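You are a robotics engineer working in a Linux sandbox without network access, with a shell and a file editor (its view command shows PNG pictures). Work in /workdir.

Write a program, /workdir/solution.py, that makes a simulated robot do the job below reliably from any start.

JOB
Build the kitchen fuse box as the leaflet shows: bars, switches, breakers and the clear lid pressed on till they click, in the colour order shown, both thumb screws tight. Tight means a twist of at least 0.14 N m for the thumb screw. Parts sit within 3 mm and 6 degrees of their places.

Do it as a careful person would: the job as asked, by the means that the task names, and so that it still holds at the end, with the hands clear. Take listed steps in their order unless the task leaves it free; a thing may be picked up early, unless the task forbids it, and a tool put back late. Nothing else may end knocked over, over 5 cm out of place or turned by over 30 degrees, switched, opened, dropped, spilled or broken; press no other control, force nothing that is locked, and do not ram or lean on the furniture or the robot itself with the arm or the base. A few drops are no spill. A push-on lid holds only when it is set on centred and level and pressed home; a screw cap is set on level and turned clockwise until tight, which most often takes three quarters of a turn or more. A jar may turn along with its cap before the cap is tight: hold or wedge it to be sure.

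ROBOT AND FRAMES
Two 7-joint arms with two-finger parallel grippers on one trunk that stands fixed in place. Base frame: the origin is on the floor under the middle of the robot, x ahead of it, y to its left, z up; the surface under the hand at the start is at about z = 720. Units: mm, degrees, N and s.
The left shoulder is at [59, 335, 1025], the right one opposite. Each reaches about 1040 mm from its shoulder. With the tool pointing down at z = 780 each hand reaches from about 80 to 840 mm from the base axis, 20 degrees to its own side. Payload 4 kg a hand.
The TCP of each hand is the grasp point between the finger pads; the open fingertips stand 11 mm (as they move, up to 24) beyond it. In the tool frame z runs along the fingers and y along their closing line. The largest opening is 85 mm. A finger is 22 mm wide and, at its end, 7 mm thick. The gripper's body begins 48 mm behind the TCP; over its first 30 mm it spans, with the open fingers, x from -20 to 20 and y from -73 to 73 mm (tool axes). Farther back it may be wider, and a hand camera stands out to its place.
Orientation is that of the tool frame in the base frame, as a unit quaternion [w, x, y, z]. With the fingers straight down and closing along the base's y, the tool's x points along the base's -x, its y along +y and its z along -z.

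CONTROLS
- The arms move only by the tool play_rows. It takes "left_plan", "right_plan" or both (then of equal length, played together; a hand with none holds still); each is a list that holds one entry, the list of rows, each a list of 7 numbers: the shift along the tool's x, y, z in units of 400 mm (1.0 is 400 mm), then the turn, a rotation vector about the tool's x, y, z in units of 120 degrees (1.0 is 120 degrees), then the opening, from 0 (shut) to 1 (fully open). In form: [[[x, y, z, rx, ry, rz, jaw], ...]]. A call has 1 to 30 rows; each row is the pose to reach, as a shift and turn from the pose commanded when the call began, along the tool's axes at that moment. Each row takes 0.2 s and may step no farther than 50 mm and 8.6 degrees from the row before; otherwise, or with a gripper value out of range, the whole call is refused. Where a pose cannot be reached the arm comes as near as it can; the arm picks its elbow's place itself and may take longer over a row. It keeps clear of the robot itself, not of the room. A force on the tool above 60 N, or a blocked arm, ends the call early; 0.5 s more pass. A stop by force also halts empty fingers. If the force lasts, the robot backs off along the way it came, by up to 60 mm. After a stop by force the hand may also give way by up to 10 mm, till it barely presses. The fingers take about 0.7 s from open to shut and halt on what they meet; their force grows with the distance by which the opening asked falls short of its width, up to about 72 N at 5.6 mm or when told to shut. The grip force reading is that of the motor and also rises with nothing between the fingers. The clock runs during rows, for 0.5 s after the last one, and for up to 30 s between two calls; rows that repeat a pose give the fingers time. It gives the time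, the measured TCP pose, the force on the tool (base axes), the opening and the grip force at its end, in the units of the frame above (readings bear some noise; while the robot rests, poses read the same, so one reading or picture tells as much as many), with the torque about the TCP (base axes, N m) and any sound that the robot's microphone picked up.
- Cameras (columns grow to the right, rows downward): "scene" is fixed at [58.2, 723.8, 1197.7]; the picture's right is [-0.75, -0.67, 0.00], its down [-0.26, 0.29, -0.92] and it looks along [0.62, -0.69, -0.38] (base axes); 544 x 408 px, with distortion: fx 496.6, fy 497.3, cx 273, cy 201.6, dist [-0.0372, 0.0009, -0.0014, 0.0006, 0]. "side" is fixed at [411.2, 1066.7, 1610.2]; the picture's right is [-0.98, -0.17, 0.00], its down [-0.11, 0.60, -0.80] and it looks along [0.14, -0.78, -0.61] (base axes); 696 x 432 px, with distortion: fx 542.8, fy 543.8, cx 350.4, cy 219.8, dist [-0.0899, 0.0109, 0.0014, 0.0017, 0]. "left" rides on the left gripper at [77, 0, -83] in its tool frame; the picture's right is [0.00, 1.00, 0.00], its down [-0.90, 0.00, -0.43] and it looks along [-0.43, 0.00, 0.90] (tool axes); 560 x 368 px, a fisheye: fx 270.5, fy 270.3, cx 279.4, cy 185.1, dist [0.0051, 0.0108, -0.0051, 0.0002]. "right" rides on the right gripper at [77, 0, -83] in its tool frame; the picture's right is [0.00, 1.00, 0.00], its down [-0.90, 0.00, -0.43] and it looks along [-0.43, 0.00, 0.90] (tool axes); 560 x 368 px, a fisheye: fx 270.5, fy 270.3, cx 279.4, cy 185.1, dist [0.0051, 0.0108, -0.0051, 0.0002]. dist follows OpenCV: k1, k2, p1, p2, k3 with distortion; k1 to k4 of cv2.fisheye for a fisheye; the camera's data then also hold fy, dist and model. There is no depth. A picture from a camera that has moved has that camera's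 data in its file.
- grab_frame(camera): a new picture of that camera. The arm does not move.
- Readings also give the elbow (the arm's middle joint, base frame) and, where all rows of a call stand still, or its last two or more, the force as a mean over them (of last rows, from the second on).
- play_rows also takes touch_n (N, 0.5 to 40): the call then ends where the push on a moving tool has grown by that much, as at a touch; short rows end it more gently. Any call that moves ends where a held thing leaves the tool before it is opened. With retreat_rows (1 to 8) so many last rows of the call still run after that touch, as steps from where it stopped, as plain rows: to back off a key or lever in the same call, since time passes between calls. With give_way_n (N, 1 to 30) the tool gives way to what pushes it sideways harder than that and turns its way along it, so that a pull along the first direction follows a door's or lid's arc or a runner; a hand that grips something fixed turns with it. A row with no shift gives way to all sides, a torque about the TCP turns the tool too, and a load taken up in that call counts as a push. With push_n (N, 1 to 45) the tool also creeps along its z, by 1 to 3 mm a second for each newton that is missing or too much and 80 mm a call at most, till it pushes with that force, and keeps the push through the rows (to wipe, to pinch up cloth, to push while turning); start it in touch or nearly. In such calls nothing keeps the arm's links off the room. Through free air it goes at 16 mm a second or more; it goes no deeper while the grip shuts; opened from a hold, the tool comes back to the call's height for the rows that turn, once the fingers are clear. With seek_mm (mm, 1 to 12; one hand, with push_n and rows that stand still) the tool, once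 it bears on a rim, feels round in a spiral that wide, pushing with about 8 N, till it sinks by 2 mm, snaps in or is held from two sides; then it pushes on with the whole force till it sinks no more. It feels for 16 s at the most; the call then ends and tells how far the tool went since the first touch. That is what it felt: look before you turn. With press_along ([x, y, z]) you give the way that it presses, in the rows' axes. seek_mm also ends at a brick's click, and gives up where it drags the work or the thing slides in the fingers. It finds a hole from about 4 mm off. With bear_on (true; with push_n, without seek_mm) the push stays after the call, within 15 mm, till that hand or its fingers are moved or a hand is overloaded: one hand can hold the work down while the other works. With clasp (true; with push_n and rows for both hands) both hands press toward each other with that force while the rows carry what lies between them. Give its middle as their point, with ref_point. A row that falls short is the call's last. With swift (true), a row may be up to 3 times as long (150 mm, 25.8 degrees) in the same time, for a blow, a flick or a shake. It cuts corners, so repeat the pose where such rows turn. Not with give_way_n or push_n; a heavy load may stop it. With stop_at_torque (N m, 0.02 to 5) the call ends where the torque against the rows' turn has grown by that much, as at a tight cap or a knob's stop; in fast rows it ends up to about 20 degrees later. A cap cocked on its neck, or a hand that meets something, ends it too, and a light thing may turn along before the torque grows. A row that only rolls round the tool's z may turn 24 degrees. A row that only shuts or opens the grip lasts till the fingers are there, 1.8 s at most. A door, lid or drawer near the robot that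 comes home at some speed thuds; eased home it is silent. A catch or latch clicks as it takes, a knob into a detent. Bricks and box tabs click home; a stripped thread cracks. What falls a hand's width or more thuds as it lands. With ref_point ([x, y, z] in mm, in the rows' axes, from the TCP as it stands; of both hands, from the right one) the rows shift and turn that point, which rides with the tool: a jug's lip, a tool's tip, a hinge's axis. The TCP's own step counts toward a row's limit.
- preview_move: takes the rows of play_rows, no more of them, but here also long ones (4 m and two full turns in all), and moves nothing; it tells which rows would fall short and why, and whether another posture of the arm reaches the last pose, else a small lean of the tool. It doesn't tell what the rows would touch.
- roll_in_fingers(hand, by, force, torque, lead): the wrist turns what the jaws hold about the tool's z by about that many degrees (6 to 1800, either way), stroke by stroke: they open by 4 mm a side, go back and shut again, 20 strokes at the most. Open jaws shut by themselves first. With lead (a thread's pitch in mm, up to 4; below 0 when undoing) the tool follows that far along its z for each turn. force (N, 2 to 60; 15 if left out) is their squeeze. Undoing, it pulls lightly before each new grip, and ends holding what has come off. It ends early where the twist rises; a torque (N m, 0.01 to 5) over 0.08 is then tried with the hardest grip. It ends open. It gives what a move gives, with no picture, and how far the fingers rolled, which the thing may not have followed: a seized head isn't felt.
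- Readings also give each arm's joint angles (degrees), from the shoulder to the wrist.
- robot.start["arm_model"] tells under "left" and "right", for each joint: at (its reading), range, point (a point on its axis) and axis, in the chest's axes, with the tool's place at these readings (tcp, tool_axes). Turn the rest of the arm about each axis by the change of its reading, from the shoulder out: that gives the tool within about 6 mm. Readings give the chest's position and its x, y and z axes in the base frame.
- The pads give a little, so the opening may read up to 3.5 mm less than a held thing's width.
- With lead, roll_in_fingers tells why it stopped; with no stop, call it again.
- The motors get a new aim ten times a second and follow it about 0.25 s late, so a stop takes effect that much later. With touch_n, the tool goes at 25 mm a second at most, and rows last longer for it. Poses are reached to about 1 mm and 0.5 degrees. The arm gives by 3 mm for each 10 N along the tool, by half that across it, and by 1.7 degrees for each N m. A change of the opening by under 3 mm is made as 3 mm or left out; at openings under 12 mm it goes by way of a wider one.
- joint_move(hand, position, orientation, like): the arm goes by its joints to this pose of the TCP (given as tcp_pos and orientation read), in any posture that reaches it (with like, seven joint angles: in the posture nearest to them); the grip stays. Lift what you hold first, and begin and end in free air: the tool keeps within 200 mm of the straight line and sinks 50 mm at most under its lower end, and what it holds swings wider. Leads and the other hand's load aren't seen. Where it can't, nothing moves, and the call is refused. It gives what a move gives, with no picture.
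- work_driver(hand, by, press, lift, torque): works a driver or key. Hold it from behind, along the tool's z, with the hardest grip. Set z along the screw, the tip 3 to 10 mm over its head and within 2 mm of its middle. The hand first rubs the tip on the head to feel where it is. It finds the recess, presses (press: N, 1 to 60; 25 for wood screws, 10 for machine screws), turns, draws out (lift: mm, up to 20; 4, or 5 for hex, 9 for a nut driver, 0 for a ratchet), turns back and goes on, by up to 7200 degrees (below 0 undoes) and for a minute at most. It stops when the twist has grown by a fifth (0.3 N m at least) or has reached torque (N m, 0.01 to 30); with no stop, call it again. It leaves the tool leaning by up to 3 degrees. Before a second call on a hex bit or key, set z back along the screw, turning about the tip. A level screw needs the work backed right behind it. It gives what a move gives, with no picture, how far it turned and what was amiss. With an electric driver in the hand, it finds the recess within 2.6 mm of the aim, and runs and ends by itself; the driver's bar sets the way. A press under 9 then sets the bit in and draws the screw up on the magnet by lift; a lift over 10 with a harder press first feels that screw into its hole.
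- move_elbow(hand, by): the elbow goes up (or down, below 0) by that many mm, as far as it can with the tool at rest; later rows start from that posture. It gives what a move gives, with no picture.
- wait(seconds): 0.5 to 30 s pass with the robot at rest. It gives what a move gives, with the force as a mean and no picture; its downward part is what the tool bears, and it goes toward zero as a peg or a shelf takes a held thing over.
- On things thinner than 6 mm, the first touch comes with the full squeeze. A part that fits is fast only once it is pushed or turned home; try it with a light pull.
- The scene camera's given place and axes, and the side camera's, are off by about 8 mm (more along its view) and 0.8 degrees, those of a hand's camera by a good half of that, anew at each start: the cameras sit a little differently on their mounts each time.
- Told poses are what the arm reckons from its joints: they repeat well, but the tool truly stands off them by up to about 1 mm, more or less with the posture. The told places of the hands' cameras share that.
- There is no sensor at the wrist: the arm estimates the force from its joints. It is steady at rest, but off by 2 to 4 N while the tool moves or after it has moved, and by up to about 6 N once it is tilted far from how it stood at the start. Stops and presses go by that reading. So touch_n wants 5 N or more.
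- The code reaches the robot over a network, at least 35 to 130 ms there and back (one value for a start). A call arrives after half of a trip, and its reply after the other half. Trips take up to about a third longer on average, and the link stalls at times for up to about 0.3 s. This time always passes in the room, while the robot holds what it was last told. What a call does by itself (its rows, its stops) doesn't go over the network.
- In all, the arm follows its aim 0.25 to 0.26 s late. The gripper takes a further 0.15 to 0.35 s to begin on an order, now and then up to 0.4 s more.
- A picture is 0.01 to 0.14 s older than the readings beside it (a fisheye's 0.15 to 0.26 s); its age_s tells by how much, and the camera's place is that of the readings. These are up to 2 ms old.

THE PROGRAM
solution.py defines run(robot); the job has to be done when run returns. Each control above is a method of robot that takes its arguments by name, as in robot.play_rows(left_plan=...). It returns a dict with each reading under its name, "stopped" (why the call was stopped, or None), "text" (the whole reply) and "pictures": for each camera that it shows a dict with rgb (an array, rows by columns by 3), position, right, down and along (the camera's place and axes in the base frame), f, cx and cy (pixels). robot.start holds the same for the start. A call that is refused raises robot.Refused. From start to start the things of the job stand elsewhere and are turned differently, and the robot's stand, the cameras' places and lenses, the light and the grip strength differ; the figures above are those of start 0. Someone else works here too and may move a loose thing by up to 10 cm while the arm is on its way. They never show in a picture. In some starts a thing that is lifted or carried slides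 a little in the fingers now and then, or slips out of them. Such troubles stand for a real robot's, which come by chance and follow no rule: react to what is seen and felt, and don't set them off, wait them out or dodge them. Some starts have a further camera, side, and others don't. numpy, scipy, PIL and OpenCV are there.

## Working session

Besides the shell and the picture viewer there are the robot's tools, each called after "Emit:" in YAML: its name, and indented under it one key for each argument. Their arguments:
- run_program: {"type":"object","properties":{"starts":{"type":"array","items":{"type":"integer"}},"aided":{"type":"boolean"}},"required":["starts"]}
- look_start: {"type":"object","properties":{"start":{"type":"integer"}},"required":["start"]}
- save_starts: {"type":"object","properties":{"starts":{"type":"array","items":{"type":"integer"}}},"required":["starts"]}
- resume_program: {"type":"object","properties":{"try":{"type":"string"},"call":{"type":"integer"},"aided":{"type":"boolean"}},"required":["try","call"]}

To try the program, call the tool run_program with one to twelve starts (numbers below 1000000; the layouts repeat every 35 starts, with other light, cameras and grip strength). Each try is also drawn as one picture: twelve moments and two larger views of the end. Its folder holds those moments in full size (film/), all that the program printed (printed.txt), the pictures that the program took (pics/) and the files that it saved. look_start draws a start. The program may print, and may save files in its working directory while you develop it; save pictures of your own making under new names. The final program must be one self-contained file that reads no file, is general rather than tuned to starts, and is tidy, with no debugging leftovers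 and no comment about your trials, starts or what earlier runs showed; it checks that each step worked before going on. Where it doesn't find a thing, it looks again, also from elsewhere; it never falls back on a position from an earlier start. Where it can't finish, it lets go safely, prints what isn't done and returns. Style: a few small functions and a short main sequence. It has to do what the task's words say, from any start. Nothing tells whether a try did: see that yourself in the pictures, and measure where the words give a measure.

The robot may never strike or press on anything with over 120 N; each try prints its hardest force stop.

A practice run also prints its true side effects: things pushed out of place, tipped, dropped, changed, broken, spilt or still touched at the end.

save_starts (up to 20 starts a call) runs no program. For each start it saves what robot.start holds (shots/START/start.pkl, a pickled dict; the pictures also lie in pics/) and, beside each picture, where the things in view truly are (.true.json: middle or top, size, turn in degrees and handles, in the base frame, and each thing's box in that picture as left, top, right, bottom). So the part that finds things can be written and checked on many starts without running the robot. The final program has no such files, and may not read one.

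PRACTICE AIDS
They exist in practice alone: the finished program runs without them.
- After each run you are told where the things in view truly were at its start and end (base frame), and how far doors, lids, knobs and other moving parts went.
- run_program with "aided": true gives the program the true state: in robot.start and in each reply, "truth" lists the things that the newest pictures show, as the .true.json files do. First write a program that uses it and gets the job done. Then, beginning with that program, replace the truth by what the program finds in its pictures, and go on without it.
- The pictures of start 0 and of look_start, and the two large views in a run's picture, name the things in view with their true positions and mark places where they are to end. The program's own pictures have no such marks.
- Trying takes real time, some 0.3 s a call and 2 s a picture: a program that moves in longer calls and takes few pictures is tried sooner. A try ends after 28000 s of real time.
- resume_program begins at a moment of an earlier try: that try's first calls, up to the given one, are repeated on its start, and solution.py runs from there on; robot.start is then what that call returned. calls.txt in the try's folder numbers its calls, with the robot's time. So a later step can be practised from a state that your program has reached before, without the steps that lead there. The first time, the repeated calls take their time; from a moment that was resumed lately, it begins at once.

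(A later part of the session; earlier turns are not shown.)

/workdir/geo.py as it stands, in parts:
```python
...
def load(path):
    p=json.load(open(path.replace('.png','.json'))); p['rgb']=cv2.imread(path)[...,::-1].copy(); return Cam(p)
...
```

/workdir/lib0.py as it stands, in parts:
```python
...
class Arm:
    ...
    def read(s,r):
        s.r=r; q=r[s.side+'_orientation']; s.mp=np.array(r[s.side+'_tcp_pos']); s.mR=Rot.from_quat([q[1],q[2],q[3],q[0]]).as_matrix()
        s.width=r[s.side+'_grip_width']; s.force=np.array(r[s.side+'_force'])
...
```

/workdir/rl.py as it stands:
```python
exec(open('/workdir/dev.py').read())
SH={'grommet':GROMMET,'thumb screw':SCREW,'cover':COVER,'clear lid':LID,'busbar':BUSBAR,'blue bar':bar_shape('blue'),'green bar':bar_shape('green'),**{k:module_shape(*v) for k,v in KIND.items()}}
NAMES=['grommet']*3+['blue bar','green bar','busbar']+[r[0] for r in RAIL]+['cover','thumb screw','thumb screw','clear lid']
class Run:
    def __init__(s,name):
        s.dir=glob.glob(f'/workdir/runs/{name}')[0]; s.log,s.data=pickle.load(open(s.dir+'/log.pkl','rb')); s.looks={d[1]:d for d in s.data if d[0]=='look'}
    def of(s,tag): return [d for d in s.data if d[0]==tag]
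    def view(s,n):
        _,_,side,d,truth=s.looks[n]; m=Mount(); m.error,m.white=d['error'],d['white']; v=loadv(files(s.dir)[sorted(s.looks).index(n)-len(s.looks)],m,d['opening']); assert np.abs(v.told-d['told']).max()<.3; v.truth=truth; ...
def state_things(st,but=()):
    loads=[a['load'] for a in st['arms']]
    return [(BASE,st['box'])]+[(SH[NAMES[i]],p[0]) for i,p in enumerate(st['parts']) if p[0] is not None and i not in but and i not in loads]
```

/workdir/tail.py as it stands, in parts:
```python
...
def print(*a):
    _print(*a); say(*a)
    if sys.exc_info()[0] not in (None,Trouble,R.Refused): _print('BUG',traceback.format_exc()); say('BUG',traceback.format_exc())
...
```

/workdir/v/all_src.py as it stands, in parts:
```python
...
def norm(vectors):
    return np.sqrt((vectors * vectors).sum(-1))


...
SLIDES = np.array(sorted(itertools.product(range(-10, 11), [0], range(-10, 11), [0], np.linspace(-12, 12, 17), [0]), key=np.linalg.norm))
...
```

```bash
cd /workdir; cat > t64.py <<'E'
exec(open('rl.py').read())
D=sum((pickle.load(open(f'v/slides{k}.pkl','rb')) for k in (0,1)),[]); D.sort(key=lambda d:d[:2])
size=norm(SLIDES*(1,1,1,1,.5,1))
cap=float(sys.argv[1]); n=0
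for run,call,name,m,g in D:
    a=(m-0.03*size).argmax(); b=(m-np.minimum(0.03*size,cap+0.004*size)).argmax()
    if norm((SLIDES[a]-SLIDES[b])*(1,1,1,1,.5,1))>2.5 or (len(sys.argv)>2 and size[a]>4):
        n+=1; print(run[2:3]+run[-3:],call,name[:10],'old',SLIDES[a,::2],'new',SLIDES[b,::2],'gain %.2f'%(m[b]-m[a]),'g',g[::2].round(1))
print(n,len(D))
E
OMP_NUM_THREADS=1 python3 t64.py 0.07 | tr -s ' ' | head -70
```

```text
5113 123 grommet old [ 0. 2. -1.5] new [-2. 5. -1.5] gain 0.05 g [-0.3 1. ]
5113 147 grommet old [-1. 2. -1.5] new [-4. 6. 0.] gain 0.04 g [-0.5 0.9]
5137 530 purple bre old [1. 2. 1.5] new [-1. 4. 3.] gain 0.03 g [-0.3 1. ]
5137 1038 thumb scre old [0. 1. 1.5] new [-3. 4. 3.] gain 0.05 g [-0.2 1. ]
5137 1123 clear lid old [-1. 1. -3.] new [-2. 4. 0.] gain 0.05 g [-0.3 1. ]
5138 1026 clear lid old [ 0. -1. -1.5] new [-1. -3. 1.5] gain 0.05 g [-0.3 1. ]
8140 995 clear lid old [0. 0. 0.] new [-5. -2. 0.] gain 0.15 g [-0.3 1. ]
8140 999 clear lid old [0. 0. 0.] new [-4. -2. -1.5] gain 0.13 g [-0.3 1. ]
8141 429 earth leak old [-1. 3. -1.5] new [-3. 6. -1.5] gain 0.06 g [-0.5 0.9]
8141 947 thumb scre old [ 0. 0. -3.] new [ 3. -7. 12.] gain 0.09 g [-0.9 0.5]
8141 1142 clear lid old [ 1. -2. 3.] new [ 8. -3. -1.5] gain 0.14 g [0. 1.]
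8141 1146 clear lid old [0. 0. 0.] new [ 9. 0. -1.5] gain 0.12 g [0. 1.]
8145 200 grommet old [-1. 2. -1.5] new [-3. 5. -1.5] gain 0.04 g [-0.3 1. ]
8145 228 grommet old [0. 0. 0.] new [-3. 4. -1.5] gain 0.11 g [-0.3 1. ]
8145 609 blank modu old [-1. 1. 0.] new [-4. 4. 1.5] gain 0.06 g [-0.3 1. ]
8146 154 grommet old [-1. 2. -1.5] new [-3. 5. -1.5] gain 0.05 g [-0.3 1. ]
8146 186 grommet old [ 0. 1. -1.5] new [-4. 6. 0.] gain 0.08 g [-0.5 0.9]
8146 716 thumb scre old [0. 1. 1.5] new [-3. 5. 1.5] gain 0.09 g [0. 1.]
8149 150 grommet old [-1. 1. -1.5] new [-3. 4. 0.] gain 0.07 g [-0.3 1. ]
8149 212 grommet old [-1. 2. -3.] new [-3. 4. -1.5] gain 0.03 g [-0.5 0.9]
8149 364 green bar old [-3. 3. 1.5] new [-4. 4. 7.5] gain 0.05 g [0.7 0.7]
8149 954 clear lid old [0. 0. 0.] new [-4. 1. 1.5] gain 0.11 g [-0.3 1. ]
8150 207 grommet old [-1. 1. -1.5] new [-3. 3. 0.] gain 0.04 g [-0.5 0.9]
8150 742 thumb scre old [-1. 1. -1.5] new [-3. 4. 0.] gain 0.05 g [-0. 1.]
8151 899 thumb scre old [0. 1. 0.] new [ -1. 7. -12.] gain 0.15 g [-0.3 1. ]
8151 903 thumb scre old [0. 0. 0.] new [ -2. 8. -12.] gain 0.12 g [-0.3 1. ]
8151 967 thumb scre old [0. 0. 0.] new [-8. 10. -7.5] gain 0.18 g [-0.3 1. ]
8151 971 thumb scre old [0. 1. 0.] new [-3. 8. 6.] gain 0.11 g [-0.3 1. ]
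8152 130 grommet old [-1. 1. -1.5] new [-3. 4. -1.5] gain 0.06 g [-0.5 0.9]
8152 290 grommet old [ 0. 0. -1.5] new [-2. 3. -1.5] gain 0.08 g [-0.3 1. ]
8152 329 grommet old [-2. 3. 1.5] new [-4. 5. 3.] gain 0.03 g [0.7 0.7]
8152 504 blue bar old [0. 1. 0.] new [-1. 2. -4.5] gain 0.05 g [-0.5 0.9]
8152 568 green bar old [0. 1. 3.] new [-3. 4. 10.5] gain 0.06 g [0.5 0.9]
8152 1270 thumb scre old [0. 1. 1.5] new [-4. 7. 0.] gain 0.11 g [0. 1.]
8152 1431 clear lid old [0. 0. 0.] new [-4. 2. -1.5] gain 0.09 g [-0.3 1. ]
8153 127 grommet old [ 0. 1. -1.5] new [-3. 5. -1.5] gain 0.13 g [-0.3 1. ]
8153 155 grommet old [-1. 3. -3.] new [-3. 6. -3.] gain 0.06 g [-0.3 1. ]
8153 224 grommet old [-2. 2. 0.] new [-4. 6. 0.] gain 0.04 g [-0.3 1. ]
8153 292 blue bar old [0. 1. 0.] new [-3. 6. 0.] gain 0.13 g [-0.7 0.7]
8153 308 blue bar old [-1. 2. 1.5] new [-3. 5. 1.5] gain 0.07 g [-0.3 1. ]
8153 374 green bar old [-1. 2. 0.] new [-3. 5. 1.5] gain 0.03 g [-0.3 1. ]
8153 690 blank modu old [ 0. 2. -1.5] new [-6. -4. 12.] gain 0.08 g [0. 1.]
8153 941 thumb scre old [0. 1. 1.5] new [-4. 6. 3.] gain 0.12 g [-0.3 1. ]
8153 1023 clear lid old [1. 3. 1.5] new [8. 2. 0.] gain 0.10 g [-0. 1.]
8153 1027 clear lid old [0. 0. 0.] new [ 7. -1. -1.5] gain 0.11 g [0. 1.]
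8154 120 grommet old [ 0. 1. -1.5] new [-2. 4. -1.5] gain 0.08 g [-0.3 1. ]
8154 855 thumb scre old [-1. 2. -1.5] new [-3. 5. -3.] gain 0.06 g [-0.9 0.5]
8155 122 grommet old [ 0. 2. -3.] new [-3. 5. 0.] gain 0.05 g [-0.3 1. ]
8155 168 grommet old [-1. 2. 1.5] new [-3. 6. 1.5] gain 0.06 g [-0.9 0.5]
8155 196 grommet old [ 0. 1. -1.5] new [-5. 7. 1.5] gain 0.10 g [-0.5 0.9]
8155 244 grommet old [0. 2. 3.] new [-2. 5. 1.5] gain 0.06 g [-0.9 0.5]
8155 270 grommet old [-1. 1. 0.] new [-3. 4. 0.] gain 0.06 g [-0.3 1. ]
8155 715 thumb scre old [-1. 1. 1.5] new [-3. 2. 4.5] gain 0.04 g [-0. 1.]
8155 828 thumb scre old [-1. 2. 1.5] new [-6. 8. 3.] gain 0.12 g [-0.3 1. ]
9142 168 grommet old [0. 1. 0.] new [-2. 5. 0.] gain 0.07 g [-0.5 0.9]
9142 221 grommet old [-2. 1. -1.5] new [-4. 4. -1.5] gain 0.03 g [-0.3 1. ]
9142 981 thumb scre old [0. 0. 0.] new [-4. 4. 3.] gain 0.11 g [-0.3 1. ]
9144 784 green brea old [0. 1. 1.5] new [ -4. 5. -10.5] gain 0.12 g [-0.5 0.9]
9144 891 thumb scre old [0. 0. 0.] new [-8. 6. 12.] gain 0.12 g [-0.4 0.9]
9144 923 cover old [ 0. 2. -4.5] new [-2. 5. -3.] gain 0.02 g [-0.5 0.9]
9156 124 grommet old [ 0. 3. -1.5] new [-2. 5. 0.] gain 0.05 g [-0.3 1. ]
9156 650 black brea old [-1. 3. -1.5] new [-3. 6. 0.] gain 0.03 g [-0.5 0.9]
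9156 877 thumb scre old [ 0. 0. -1.5] new [ 1. -5. 12.] gain 0.09 g [-0.9 0.5]
9156 971 thumb scre old [0. 0. 1.5] new [-3. 3. 3.] gain 0.08 g [-0.3 1. ]
9157 120 grommet old [ 0. 0. -1.5] new [-3. 4. 0.] gain 0.09 g [-0.3 1. ]
9157 158 grommet old [0. 0. 0.] new [-3. 4. 1.5] gain 0.11 g [-0.9 0.5]
9157 182 grommet old [-2. 4. -1.5] new [-4. 7. -1.5] gain 0.05 g [-0.5 0.9]
9157 218 grommet old [ 0. 4. -3.] new [-2. 7. -1.5] gain 0.05 g [-0.3 1. ]
9157 591 black brea old [1. 1. 1.5] new [-3. 6. 3.] gain 0.12 g [-0.3 1. ]
9158 128 grommet old [ 0. 0. -1.5] new [-5. 7. -1.5] gain 0.12 g [-0.5 0.9]
```

```bash
cd /workdir && ls && wc -l src/*.py && cat mk.sh && cat tail.py
```

```text
005_start0_ba.pkl
011_start0_ba.pkl
ba.py
blur.py
crop.py
dev.py
dimfit.py
e1.py
e10.py
e2.py
e3.py
e4.py
e9.py
ed.py
ends.py
exp_common.py
exp_t.py
geo.py
lg.sh
lg2.sh
lib0.py
marks.py
meas.py
mk.sh
mock.py
mont.py
o2.py
o3.py
o4.py
o5.py
ortho.py
p1.py
p2.py
p3.py
p4.py
p5.py
pics
rl.py
runs
shots
solution.py
src
src_ctx10
src_ctx11
src_ctx7
src_ctx8
src_ctx9
src_t40
start0
summ.py
t1.py
t10.py
t11.py
t12.py
t13.py
t14.py
t15.py
t16.py
t17.py
t18.py
t19.py
t2.py
t20.py
t21.py
t22.py
t23.py
t24.py
t25.py
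t26.py
t27.py
t28.py
t29.py
t3.py
t30.py
t31.py
t32.py
t33.py
t34.py
t35.py
t36.py
t37.py
t38.py
t39.py
t4.py
t40.py
t41.py
t42.py
t43.py
t44.py
t45.py
t46.py
t47.py
t48.py
t49.py
t5.py
t50.py
t51.py
t52.py
t53.py
t54.py
t55.py
t56.py
t57.py
t58.py
t59.py
t6.py
t60.py
t61.py
t62.py
t63.py
t64.py
t7.py
t8.py
t9.py
tail.py
v
  181 src/a_geom.py
   96 src/b_parts.py
  172 src/c_view.py
   59 src/d_kin.py
   96 src/e_arm.py
  334 src/f_bench.py
  193 src/h_plan.py
   91 src/i_kit.py
  212 src/j_world.py
  238 src/k_skills.py
   78 src/l_main.py
 1750 total
#!/bin/bash
# mk.sh 'OPT.update(...)' -> solution.py with dev tail ; mk.sh final -> plain
cd /workdir
if [ "$1" = final ]; then cat src/*.py > solution.py; else (cat src/*.py; python3 -c "import sys;print(open('tail.py').read().replace('#OPTS',sys.argv[1]))" "$1") > solution.py; fi
python3 -c "import ast;ast.parse(open('/workdir/solution.py').read())" && wc -l solution.py


# ================= development tail (never part of the final program)
import pickle, time, os, traceback
np.set_printoptions(precision=1, suppress=True, linewidth=220)
OPT = {}
#OPTS
class Logged:
    def __init__(s, robot):
        s.robot=robot; s.start=robot.start; s.Refused=robot.Refused; s.log=[]; s.n=0; s.t=0; s.pics=0; s.truth={}
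    def __getattr__(s, name):
        f=getattr(s.robot,name)
        def call(**kw):
            r=f(**kw); s.n+=1; s.t=r.get('t',s.t); s.last=r
            for t in r.get('truth',()) if name=='grab_frame' else (): pass
            s.log.append((s.n,name,kw,{k:v for k,v in r.items() if k!='pictures'}))
            e=' | '.join(l for l in r['text'].split('\n') if l.strip() and not l.startswith(('t:','left_','right_','chest','left joints allow','right joints allow','taken','stops so far')))
            if name!='grab_frame':
                side='left' if 'left_plan' in kw or kw.get('hand')=='left' else 'right'
                if e or name=='joint_move' or 'push_n' in kw or 'stop_at_torque' in kw:
                    say('   .',name[:5],' '.join(f'{k[:5]}{v}' for k,v in kw.items() if k in('push_n','touch_n','swift'))+(f" w{r[side+'_grip_width']} g{r[side+'_grasp_force']} j7 {r[side+'_joint angles'][6]}" if 'stop_at_torque' in kw else ''),np.array(r[side+'_tcp_pos']),'F',np.array(r[side+'_force']),'M',r[side+'_ft_torque'],e.split('; the commanded')[0].replace('the force on the tool changed by as much as was asked','touch')[:170])
            else: s.pics+=1
            return r
        return call
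LOG=[]; DATA=[]; R=None; T0=time.time()
def say(*a):
    line=f'[{R.n} t{R.t:.0f} r{time.time()-T0:.0f}] '+' '.join(map(str,a)); LOG.append(line)
    with open('dev.txt','a') as f: f.write(line+'\n')
def vdat(v): return dict(n=getattr(v,'n',None),error=v.mount.error.copy(),white=v.mount.white.copy(),opening=v.opening,told=v.told)
def wrap(owner,name,before=None,after=None):
    f=owner[name] if isinstance(owner,dict) else getattr(owner,name)
    def g(*a,**k):
        c=before(*a,**k) if before else None; r=f(*a,**k)
        if after: after(c,r,*a,**k)
        return r
    if isinstance(owner,dict): owner[name]=g
    else: setattr(owner,name,g)
G=globals(); lean=lambda T:round(float(np.degrees(np.arccos(np.clip(-T[2,2],-1,1)))))
def pz(p): return 'None' if p.pose is None else f'{p.middle} up{p.pose[2,:3]} yaw{np.degrees(np.arctan2(p.pose[1,1],p.pose[0,1])):.0f}'
def true_of(p):
    ts=[t for t in R.last.get('truth',()) if 'centre' in t]
    if not ts or p.pose is None: return ''
    t=min(ts,key=lambda t:norm(np.array(t['centre'])-p.middle)); return f"TRUE {t['name']} {np.array(t['centre'])-p.middle} yaw{t.get('yaw')} tilt{t.get('tilt')}"
def snap(b): return dict(parts=[(p.pose,p.sure,False,p.fitted,p.tumbled,p.handled,p.last) for p in b.parts],box=b.base.pose,scenery=[(t.name,[(x.mid,x.half) for x in t.shape.blocks],t.pose) for t in b.scenery],arms=[dict(error=a.mount.error,white=a.mount.white,bias=a.bias,held=a.held,grip=a.grip,jaw=a.jaw,load=b.parts.index(a.load) if a.load else None) for a in b.arms])
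def restore(b,s):
    for p,(pose,p.sure,_,p.fitted,p.tumbled,p.handled,p.last) in zip(b.parts,s['parts']):
        if pose is not None: p.place(pose)
    b.mat.place(s['box']); b.base.place(s['box'])
    b.scenery=[Thing(n,LEAFLET if n=='leaflet' else Shape([Block('',*zip(m-h,m+h)) for m,h in bl],0),pose) for n,bl,pose in s['scenery']]
    for a,d in zip(b.arms,s['arms']):
        a.mount.error,a.mount.white,a.held,a.grip,a.jaw=d['error'],d['white'],d['held'],d['grip'],d['jaw']; a.load=None if d['load'] is None else b.parts[d['load']]
LASTFIT=[]
wrap(G,'fit',after=lambda c,r,*a,**k:LASTFIT.append(r[1]))
def _look(c,r,a): r.n=R.n; DATA.append(('look',R.n,a.side,vdat(r),R.last.get('truth')))
wrap(Arm,'look',after=_look)
def _adv(b,p): DATA.append(('state',R.n,b.parts.index(p),snap(b))); pickle.dump((R.log,DATA),open('log.pkl','wb'))
wrap(G,'advance',before=_adv,after=lambda c,r,b,p:p.fitted and say('FITTED',p.name))
wrap(G,'next_hop',after=lambda c,r,b,p:say('HOP',r[0].name,pz(r[0]),r[1].arm.side,f'w{r[1].grip.width:.0f} lean {lean(r[1].start@r[1].grasp)}>{lean(r[1].target@r[1].grasp)} cost {r[1].cost:.1f} to',middle_of(r[0].shape,r[1].target)[:3,3],'up',r[1].target[2,:3]))
wrap(G,'calibrate',after=lambda c,r,v,b:say('calibrated',untwist(r[0]),round(r[1],2),[(untwist(m.error),m.white) for m in {x.mount for x in v}]))
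wrap(G,'find_box',after=lambda c,r,v:say('box',untwist(r[0]),round(r[1],2)))
wrap(Bench,'take_stock',after=lambda c,r,b,v:say('stock',r,[(t.name,t.middle) for t in b.scenery],''.join(f"\n      {p.name} {pz(p)} {getattr(p,'mark',0):.2f}" for p in b.loose())))
wrap(Bench,'search',before=lambda b,p:(say('search',p.name,pz(p)),DATA.append(('search',R.n,b.parts.index(p),snap(b)))),after=lambda c,r,b,p:say('  found',pz(p),f"{getattr(p,'mark',0):.2f}",true_of(p)))
def _s0(b,p,v,g,s=ON_THE_BENCH,l=0): DATA.append(('sight',v.n,b.parts.index(p),snap(b),g,s)); return middle_of(p.shape,g[0])
wrap(Bench,'sight',before=_s0,after=lambda c,r,b,p,v,g,*s:say('  sight',p.name,apart(middle_of(p.shape,p.pose),c),np.round(r,2).tolist(),true_of(p)))
def _b0(b,v,*h): LASTFIT.clear(); DATA.append(('box',v.n,snap(b))); return b.base.pose
wrap(Bench,'box_in',before=_b0,after=lambda c,r,b,v,*h:say('  box',np.round(apart(r,c),2).tolist(),np.round(LASTFIT,2).tolist()))
def _l0(a): LASTFIT.clear(); return a.held
def _l1(c,r,a):
    DATA.append(('load',r.n,a.load.name,c,a.held,a.grip)); p=Thing('',a.load.shape,r.tool@a.held); m=shift(a.load.shape.centre)
    say('  load',apart(a.held@m,c@m),f'{LASTFIT[0]:.2f} w{a.width} g{r.tool[2,:3]*-1}',true_of(p))
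wrap(G,'look_at_load',before=_l0,after=_l1)
wrap(G,'lower',after=lambda c,r,a,*x,**k:r>1 and say('  lower short',round(r,1)))
wrap(G,'feel_in',after=lambda c,r,a,tool,rel:(say('  in at',apart(a.pose,tool),'release',round(rel,1)),setattr(a,'aimed',tool)))
wrap(G,'press_home',after=lambda c,r,a,p:say('  pressed',apart(a.pose,a.aimed),a.snapped))
wrap(G,'tell_way_up',after=lambda c,r,b,p:(say('  way up',pz(p),true_of(p)),DATA.append(('wayup',R.n,p.pose))))
wrap(G,'check',after=lambda c,r,b,a,p:say('  check',np.round(p.offset(b.base.pose@p.seat),1)))
wrap(G,'fit_part',after=lambda c,r,b,p:p.shape is LID and min(b.arms,key=lambda a:norm(a.pose[:3,3]-p.middle)).look())
wrap(G,'fly',after=lambda c,r,a,*x:OPT.get('fly') and say('  fly',a.side,a.pose[:3,3],a.joints.round()))
_print=print
import sys
def print(*a):
    _print(*a); say(*a)
    if sys.exc_info()[0] not in (None,Trouble,R.Refused): _print('BUG',traceback.format_exc()); say('BUG',traceback.format_exc())
_run=run
def run(robot):
    global R
    R=Logged(robot)
    if 'resume' in OPT:
        log,data=pickle.load(open(f"/workdir/runs/{OPT['resume'][0]}/log.pkl",'rb')); first=pickle.load(open(f"/workdir/runs/{OPT['resume'][0]}/start.pkl",'rb'))
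        now=dict(first); now.update({k:v for k,v in robot.wait(seconds=.5).items() if k!='pictures'}); now['pictures']={k:robot.grab_frame(camera=k)['pictures'][k] for k in('left','right')}; R.start=now
        state=[d for d in data if d[0]=='state' and d[1]==OPT['resume'][1]][-1][3]; Bench.survey=lambda b:restore(b,state)
    pickle.dump({k:v for k,v in R.start.items() if k!='pictures'},open('start.pkl','wb'))
    fp=G['fit_part']
    if 'hook' in OPT: OPT['hook']()
    def fit_part(b,p):
        if b.parts.index(p) not in OPT.get('only',range(19)): return True
        if 'patience' not in OPT: return fp(b,p)
        left=OPT['patience']*4+8
        while left>0 and not p.fitted: left-=1 if attempt(advance,b,p) else 4
        if not p.fitted: say('GIVING UP',p.name)
        return p.fitted or OPT.get('go_on')
    G['fit_part']=fit_part
    try: _run(R)
    except Exception: print(traceback.format_exc())
    finally: pickle.dump((R.log,DATA),open('log.pkl','wb')); _print('calls',R.n,'pics',R.pics,'t',R.t,'real',round(time.time()-T0),'cpu',round(time.process_time()))
```

```bash
cd /workdir && cat src/k_skills.py
```

```text
# ---------------------------------------------------------------- handling parts

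HOVER, GIVE, LIFTS = 33, 0.72, (3, 3, 8)
TAPS = sorted(itertools.product(np.arange(-5, 6), (0, 0.8, -0.8, 1.6, -1.6)), key=lambda tap: np.hypot(tap[0], 2.7 * tap[1]))[:33]
SLIDES = np.array(sorted(itertools.product(range(-10, 11), [0], range(-10, 11), [0], np.linspace(-12, 12, 17), [0]), key=np.linalg.norm))
THREAD_PITCH, STROKE, STALL_TWIST, SQUEEZE = 0.8, 8, 0.3, 33
QUARTER_OVER = shift(GROMMET.centre) @ turn(X, 90) @ shift(-GROMMET.centre)


def need_room(bench, arm, part, tool, width):
    nearby = np.array([shift(x, y, 2) @ tool for x, y in itertools.product((-2, 0, 2), repeat=2)])
    if np.isinf(Room([arm], bench.things(part), TIGHT).costs(nearby, round(width), 0)).all():
        raise Trouble(f'the hand has no room with the {part.name}')


def lower(arm, tool, height=0, **options):
    """Feels its way down to a height over a tool pose; returns how far short of that it met something."""
    column = arm.column(tool, arm.pose[2, 3] - tool[2, 3], height, along_pads=not arm.load)
    arm.move(column[0], still=1, **options)
    arm.move(*column[1:], step=5, touch_n=8)
    return arm.pose[2, 3] - column[-1, 2, 3]


def withdraw(arm):
    arm.move(*arm.column(arm.pose, 0, 30, along_pads=True)[1:], step=10)


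def grasp_on(arm, part, grip):
    """Shuts the fingers on a part; where it is not as wide as expected, lets go and backs off."""
    arm.move(jaw=0, still=1)
    if abs(arm.width - grip.width) > grip.leeway:
        crosswise = part.shape is GROMMET and abs(arm.width + grip.width - np.ptp(GROMMET.corners, 0)[1:].sum()) < 1.5
        arm.move(jaw=grip.width + PLAY, still=1)
        withdraw(arm)
        if not crosswise:
            part.misses[grip.width] += 1
            part.lose('was not grasped as planned')
        part.place(laid_flat(GROMMET, part.pose @ QUARTER_OVER))
        part.tumbled = True
        raise Trouble('the grommet lies a quarter turn from how it seemed')


def pick(bench, part, hop):
    """Grasps a part where the hand's camera shows it, and lifts it."""
    arm, grasp = hop.arm, inv(part.pose) @ hop.start @ hop.grasp
    bench.travel(arm, shift(0, 0, 45) @ part.pose @ grasp)
    bench.sight(part, arm.look(), [part.pose])
    tool = part.pose @ grasp
    need_room(bench, arm, part, tool, hop.grip.width)
    if lower(arm, tool, jaw=hop.grip.width + PLAY) > 3:
        bench.stale = True
        part.misses[hop.grip.width] += 1
        withdraw(arm)
        part.lose('is not free for the fingers')
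    miss = (inv(tool) @ arm.pose)[:3, 3]
    grasp_on(arm, part, hop.grip)
    arm.load, arm.held, arm.grip, part.handled = part, shift(-miss * (1, 0, 1)) @ inv(hop.grasp), float(arm.width), True
    withdraw(arm)


def let_go(arm):
    arm.unload()
    arm.move(jaw=arm.grip + PLAY, still=1)
    withdraw(arm)


def look_at_load(arm):
    """Takes a picture and corrects by it how the load sits in the fingers, where it may have slid."""
    view, shape = arm.look(), arm.load.shape
    pads = view.tool @ shift(0, 0, fingertip(arm.grip) - 10)
    poses = twisted(view.tool @ arm.held, pads, SLIDES)
    pose = poses[(edge_marks(view, shape, poses) - 0.03 * norm(SLIDES * (1, 1, 1, 1, 0.5, 1))).argmax()]
    arm.held = inv(view.tool) @ fit(shape, pose, [view], (), (0.6, 0.6, 0.6, 0.5, 0.8, 0.5), pads, (2, 1.2, 0.8), STEADY)[0]
    return view


def put_down(bench, arm, target):
    """Sets the load down on the bench; a screw, which may roll, is then to be looked for."""
    part = arm.load
    bench.travel(arm, shift(0, 0, HOVER) @ target @ inv(arm.held))
    look_at_load(arm)
    need_room(bench, arm, part, target @ inv(arm.held), arm.grip)
    if lower(arm, target @ inv(arm.held)) > 8:
        bench.stale = True
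        raise Trouble(f'something is in the way of the {part.name}')
    let_go(arm)
    part.place(laid_flat(part.shape, part.pose))
    part.sure, part.tumbled = part.shape is not SCREW, True


def set_aside(bench, arm):
    """Puts the load down somewhere else: on a steady side if the grasp allows, else as it is held, and at the worst on the spot."""
    part, room, now = arm.load, Room([arm], bench.things()), arm.pose @ arm.held
    for ups, on_table in itertools.product((part.steady_ups, [now[2, :3]]), (False, True)):
        rests = np.array([rest @ twin for rest in room.rests(part, ups, on_table) for twin in part.twins]).reshape(-1, 4, 4)
        costs = room.costs(rests @ inv(arm.held), round(arm.grip))[0] + 3 * (norm((rests - now)[:, :2, 3]) < 60)
        if np.isfinite(costs).any():
            put_down(bench, arm, rests[costs.argmin()])
            part.sure = False
            return
    lower(arm, shift(0, 0, TABLE - carry(now, part.shape.corners)[:, 2].min()) @ arm.pose)
    let_go(arm)
    part.lose('had to be let go where it was')


def tell_way_up(bench, grommet):
    """Looks along a standing grommet: the corners of its core lie high between those of the flanges if the groove is below."""
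    over = QUARTER_OVER @ QUARTER_OVER
    grommet.place(grommet.pose if grommet.pose[2, 2] > 0 else grommet.pose @ over)
    tools = grommet.pose @ grommet.twins @ turn(Z, 90) @ shift(35, 0, 55) @ DOWN
    costs = Room(bench.arms, []).costs(tools, FULL_OPENING)
    arm, side = np.unravel_index(costs.argmin(), costs.shape)
    bench.travel(bench.arms[arm], tools[side])
    view = bench.arms[arm].look()
    bench.sight(grommet, view, [grommet.pose])
    middle = middle_of(GROMMET, grommet.pose)
    near = np.sign((view.pose - middle)[:3, 3] @ middle[:3, 1])
    corners = [block.mid * X + block.half * (0, end * near, up) for end, up in ((1, -1), (1, 1), (-1, 1)) for block in GROMMET.blocks]
    gaps, _, slopes = trace(view, carry(middle, np.array(corners)), np.tile(middle[:3, 0], (9, 1)), 2.5)
    rises = (gaps / slopes[:, 2]).reshape(3, 3) @ (-0.5, -0.5, 1)
    grommet.place(grommet.pose if np.median(rises) > 0 else grommet.pose @ over)
    grommet.tumbled = False


def aim(bench, arm, seat):
    """The tool pose that brings the load on to its seat, by one picture of both."""
    view = look_at_load(arm)
    return bench.box_in(view, (arm.load.shape, view.tool @ arm.held)) @ seat @ inv(arm.held)


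def feel_in(arm, tool, release):
    """Lowers the load on to its seat, tapping round the aim, mostly along the pads, until it is in its guides."""
    height, across = arm.pose[2, 3] - tool[2, 3], unit(tool[:3, 1] * (1, 1, 0))
    for (along, aside), lift in zip(TAPS, itertools.cycle(LIFTS)):
        spot = shift(along * np.cross(across, Z) + aside * across) @ tool
        arm.move(shift(0, 0, height - arm.pose[2, 3] + tool[2, 3]) @ arm.pose, shift(0, 0, height) @ spot)
        arm.move(shift(0, 0, release - 1) @ spot, step=3, touch_n=6)
        height = arm.pose[2, 3] - tool[2, 3]
        if height < arm.load.entry:
            return height
        height = max(height + lift, arm.load.entry + 4)
    raise Trouble(f'the {arm.load.name} does not go in')


def press_home(arm, part):
    """Presses a part down, harder each time, until it clicks, then eases off; the push leans back as the arm's own leans out."""
    way = unit(0.2 * unit((arm.kinematics.shoulder - arm.pose[:3, 3]) * (1, 1, 0)) - Z)
    for force in (25, 35, 45, 45):
        arm.move(still=8, push_n=force, press_along=(way @ arm.pose[:3, :3]).tolist())
        if arm.snapped:
            break
    arm.move(shift(GIVE * min(arm.force @ way, 0) * way) @ arm.pose)
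    if not arm.snapped:
        raise Trouble(f'the {part.name} does not click')


def press_again(arm, lid):
    """Presses with the shut fingertips on the middle of a lid that has popped up from its seat."""
    top = lid.middle + LID.centre[2] * Z
    lower(arm, shift(top - carry(arm.pose, fingertip(0) * Z[None])[0]) @ arm.pose, jaw=0)
    press_home(arm, lid)
    withdraw(arm)


def insert(bench, arm, target):
    """Puts the load in its place in the box and lets go."""
    part, seat, arm.snapped = arm.load, inv(bench.base.pose) @ target, False
    release, seat[2, 3] = seat[2, 3] - part.seat[2, 3], part.seat[2, 3]
    bench.travel(arm, shift(0, part.sidestep, HOVER) @ bench.base.pose @ seat @ inv(arm.held))
    tool = aim(bench, arm, seat)
    need_room(bench, arm, part, shift(0, 0, release) @ bench.base.pose @ seat @ inv(arm.held), arm.grip)
    lower(arm, shift(0, part.sidestep, 0) @ tool, HOVER)
    arm.move(still=2)
    left = feel_in(arm, aim(bench, arm, seat), release) - release
    if part.snaps:
        press_home(arm, part)
    elif left > 1.5:
        arm.move(shift(0, 0, -left) @ arm.pose, step=3, touch_n=12)
    let_go(arm)
    part.sure = False
    bench.travel(arm, arm.pose)
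    if part.shape is LID and not arm.snapped:
        press_again(arm, part)
    if not part.snaps:
        check(bench, arm, part)
    elif arm.snapped:
        part.fit_in(bench.base.pose)
    else:
        part.lose('has popped out again')


def check(bench, arm, part):
    """Looks at a part that has just been put in."""
    view = arm.look()
    box = bench.box_in(view)
    bench.sight(part, view, [box @ part.seat, part.pose], (1.5, 1.5, 2, 2, 2, 2), 0.5)
    sunk = max((box @ part.seat - part.pose)[2, 3], 0)
    part.place(shift(0, 0, sunk) @ bench.base.pose @ inv(box) @ part.pose)
    part.sure = True


def turn_knob(arm, stroke, width):
    """Turns a knob on, stroke by stroke; tells whether it came to stall the fingers again and again.

    The squeeze is kept where the fingers would slip before the thread is strained.
    The arm's torque reading is rough, so a stall counts only among others, and the less the earlier it comes.
    """
    bite, stalls = 6, 0
    for count in range(50):
        arm.move(arm.pose, *stroke[1:], jaw=width - bite, stop_at_torque=STALL_TWIST, swift=True)
        gripped, done = arm.width > width - 3, norm(apart(stroke, arm.pose)[:, 3:]).argmin()
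        stalls = stalls + 1 if 'torque' in arm.stopped else max(stalls - 0.5, 0)
        bite = np.clip(bite + (SQUEEZE - arm.squeeze) / 10, 3, 7.7)
        arm.move(arm.pose, *stroke[:max(done, 1)][::-1], jaw=width + PLAY + 2, swift=True)
        if not gripped or stalls >= max(5, 28 - count):
            return gripped
    return False


def tighten(bench, screw):
    """Turns a screw that stands in its hole down until it puts up twice the twist that is asked for."""
    grip, count = screw.grips[0], len(screw.twins)
    costs = bench.room(screw).holds(screw, [grip], bench.base.pose @ screw.seat, 40)
    costs = np.max([np.roll(costs, k, 1) for k in range(STROKE)], 0) + grip.costs
    if not np.isfinite(costs).any():
        raise Trouble('there is no room to turn the screw')
    arm, twin, grasp = np.unravel_index(costs.argmin(), costs.shape)
    arm, angles = bench.arms[arm], (twin - np.arange(STROKE)) * 360 / count
    stroke = np.array([shift(0, 0, THREAD_PITCH * (angle - angles[-1]) / 360) @ screw.seat @ turn(Z, angle) @ grip.tools[grasp] for angle in angles])
    bench.travel(arm, shift(0, 0, 45) @ bench.base.pose @ stroke[0], *bench.base.pose @ stroke)
    stroke = bench.box_in(arm.look()) @ stroke
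    tight = lower(arm, stroke[0], jaw=grip.width + PLAY + 2) < 3 and turn_knob(arm, stroke, grip.width)
    withdraw(arm)
    if not tight:
        screw.lose('does not get tight')
    screw.fit_in(bench.base.pose)
```

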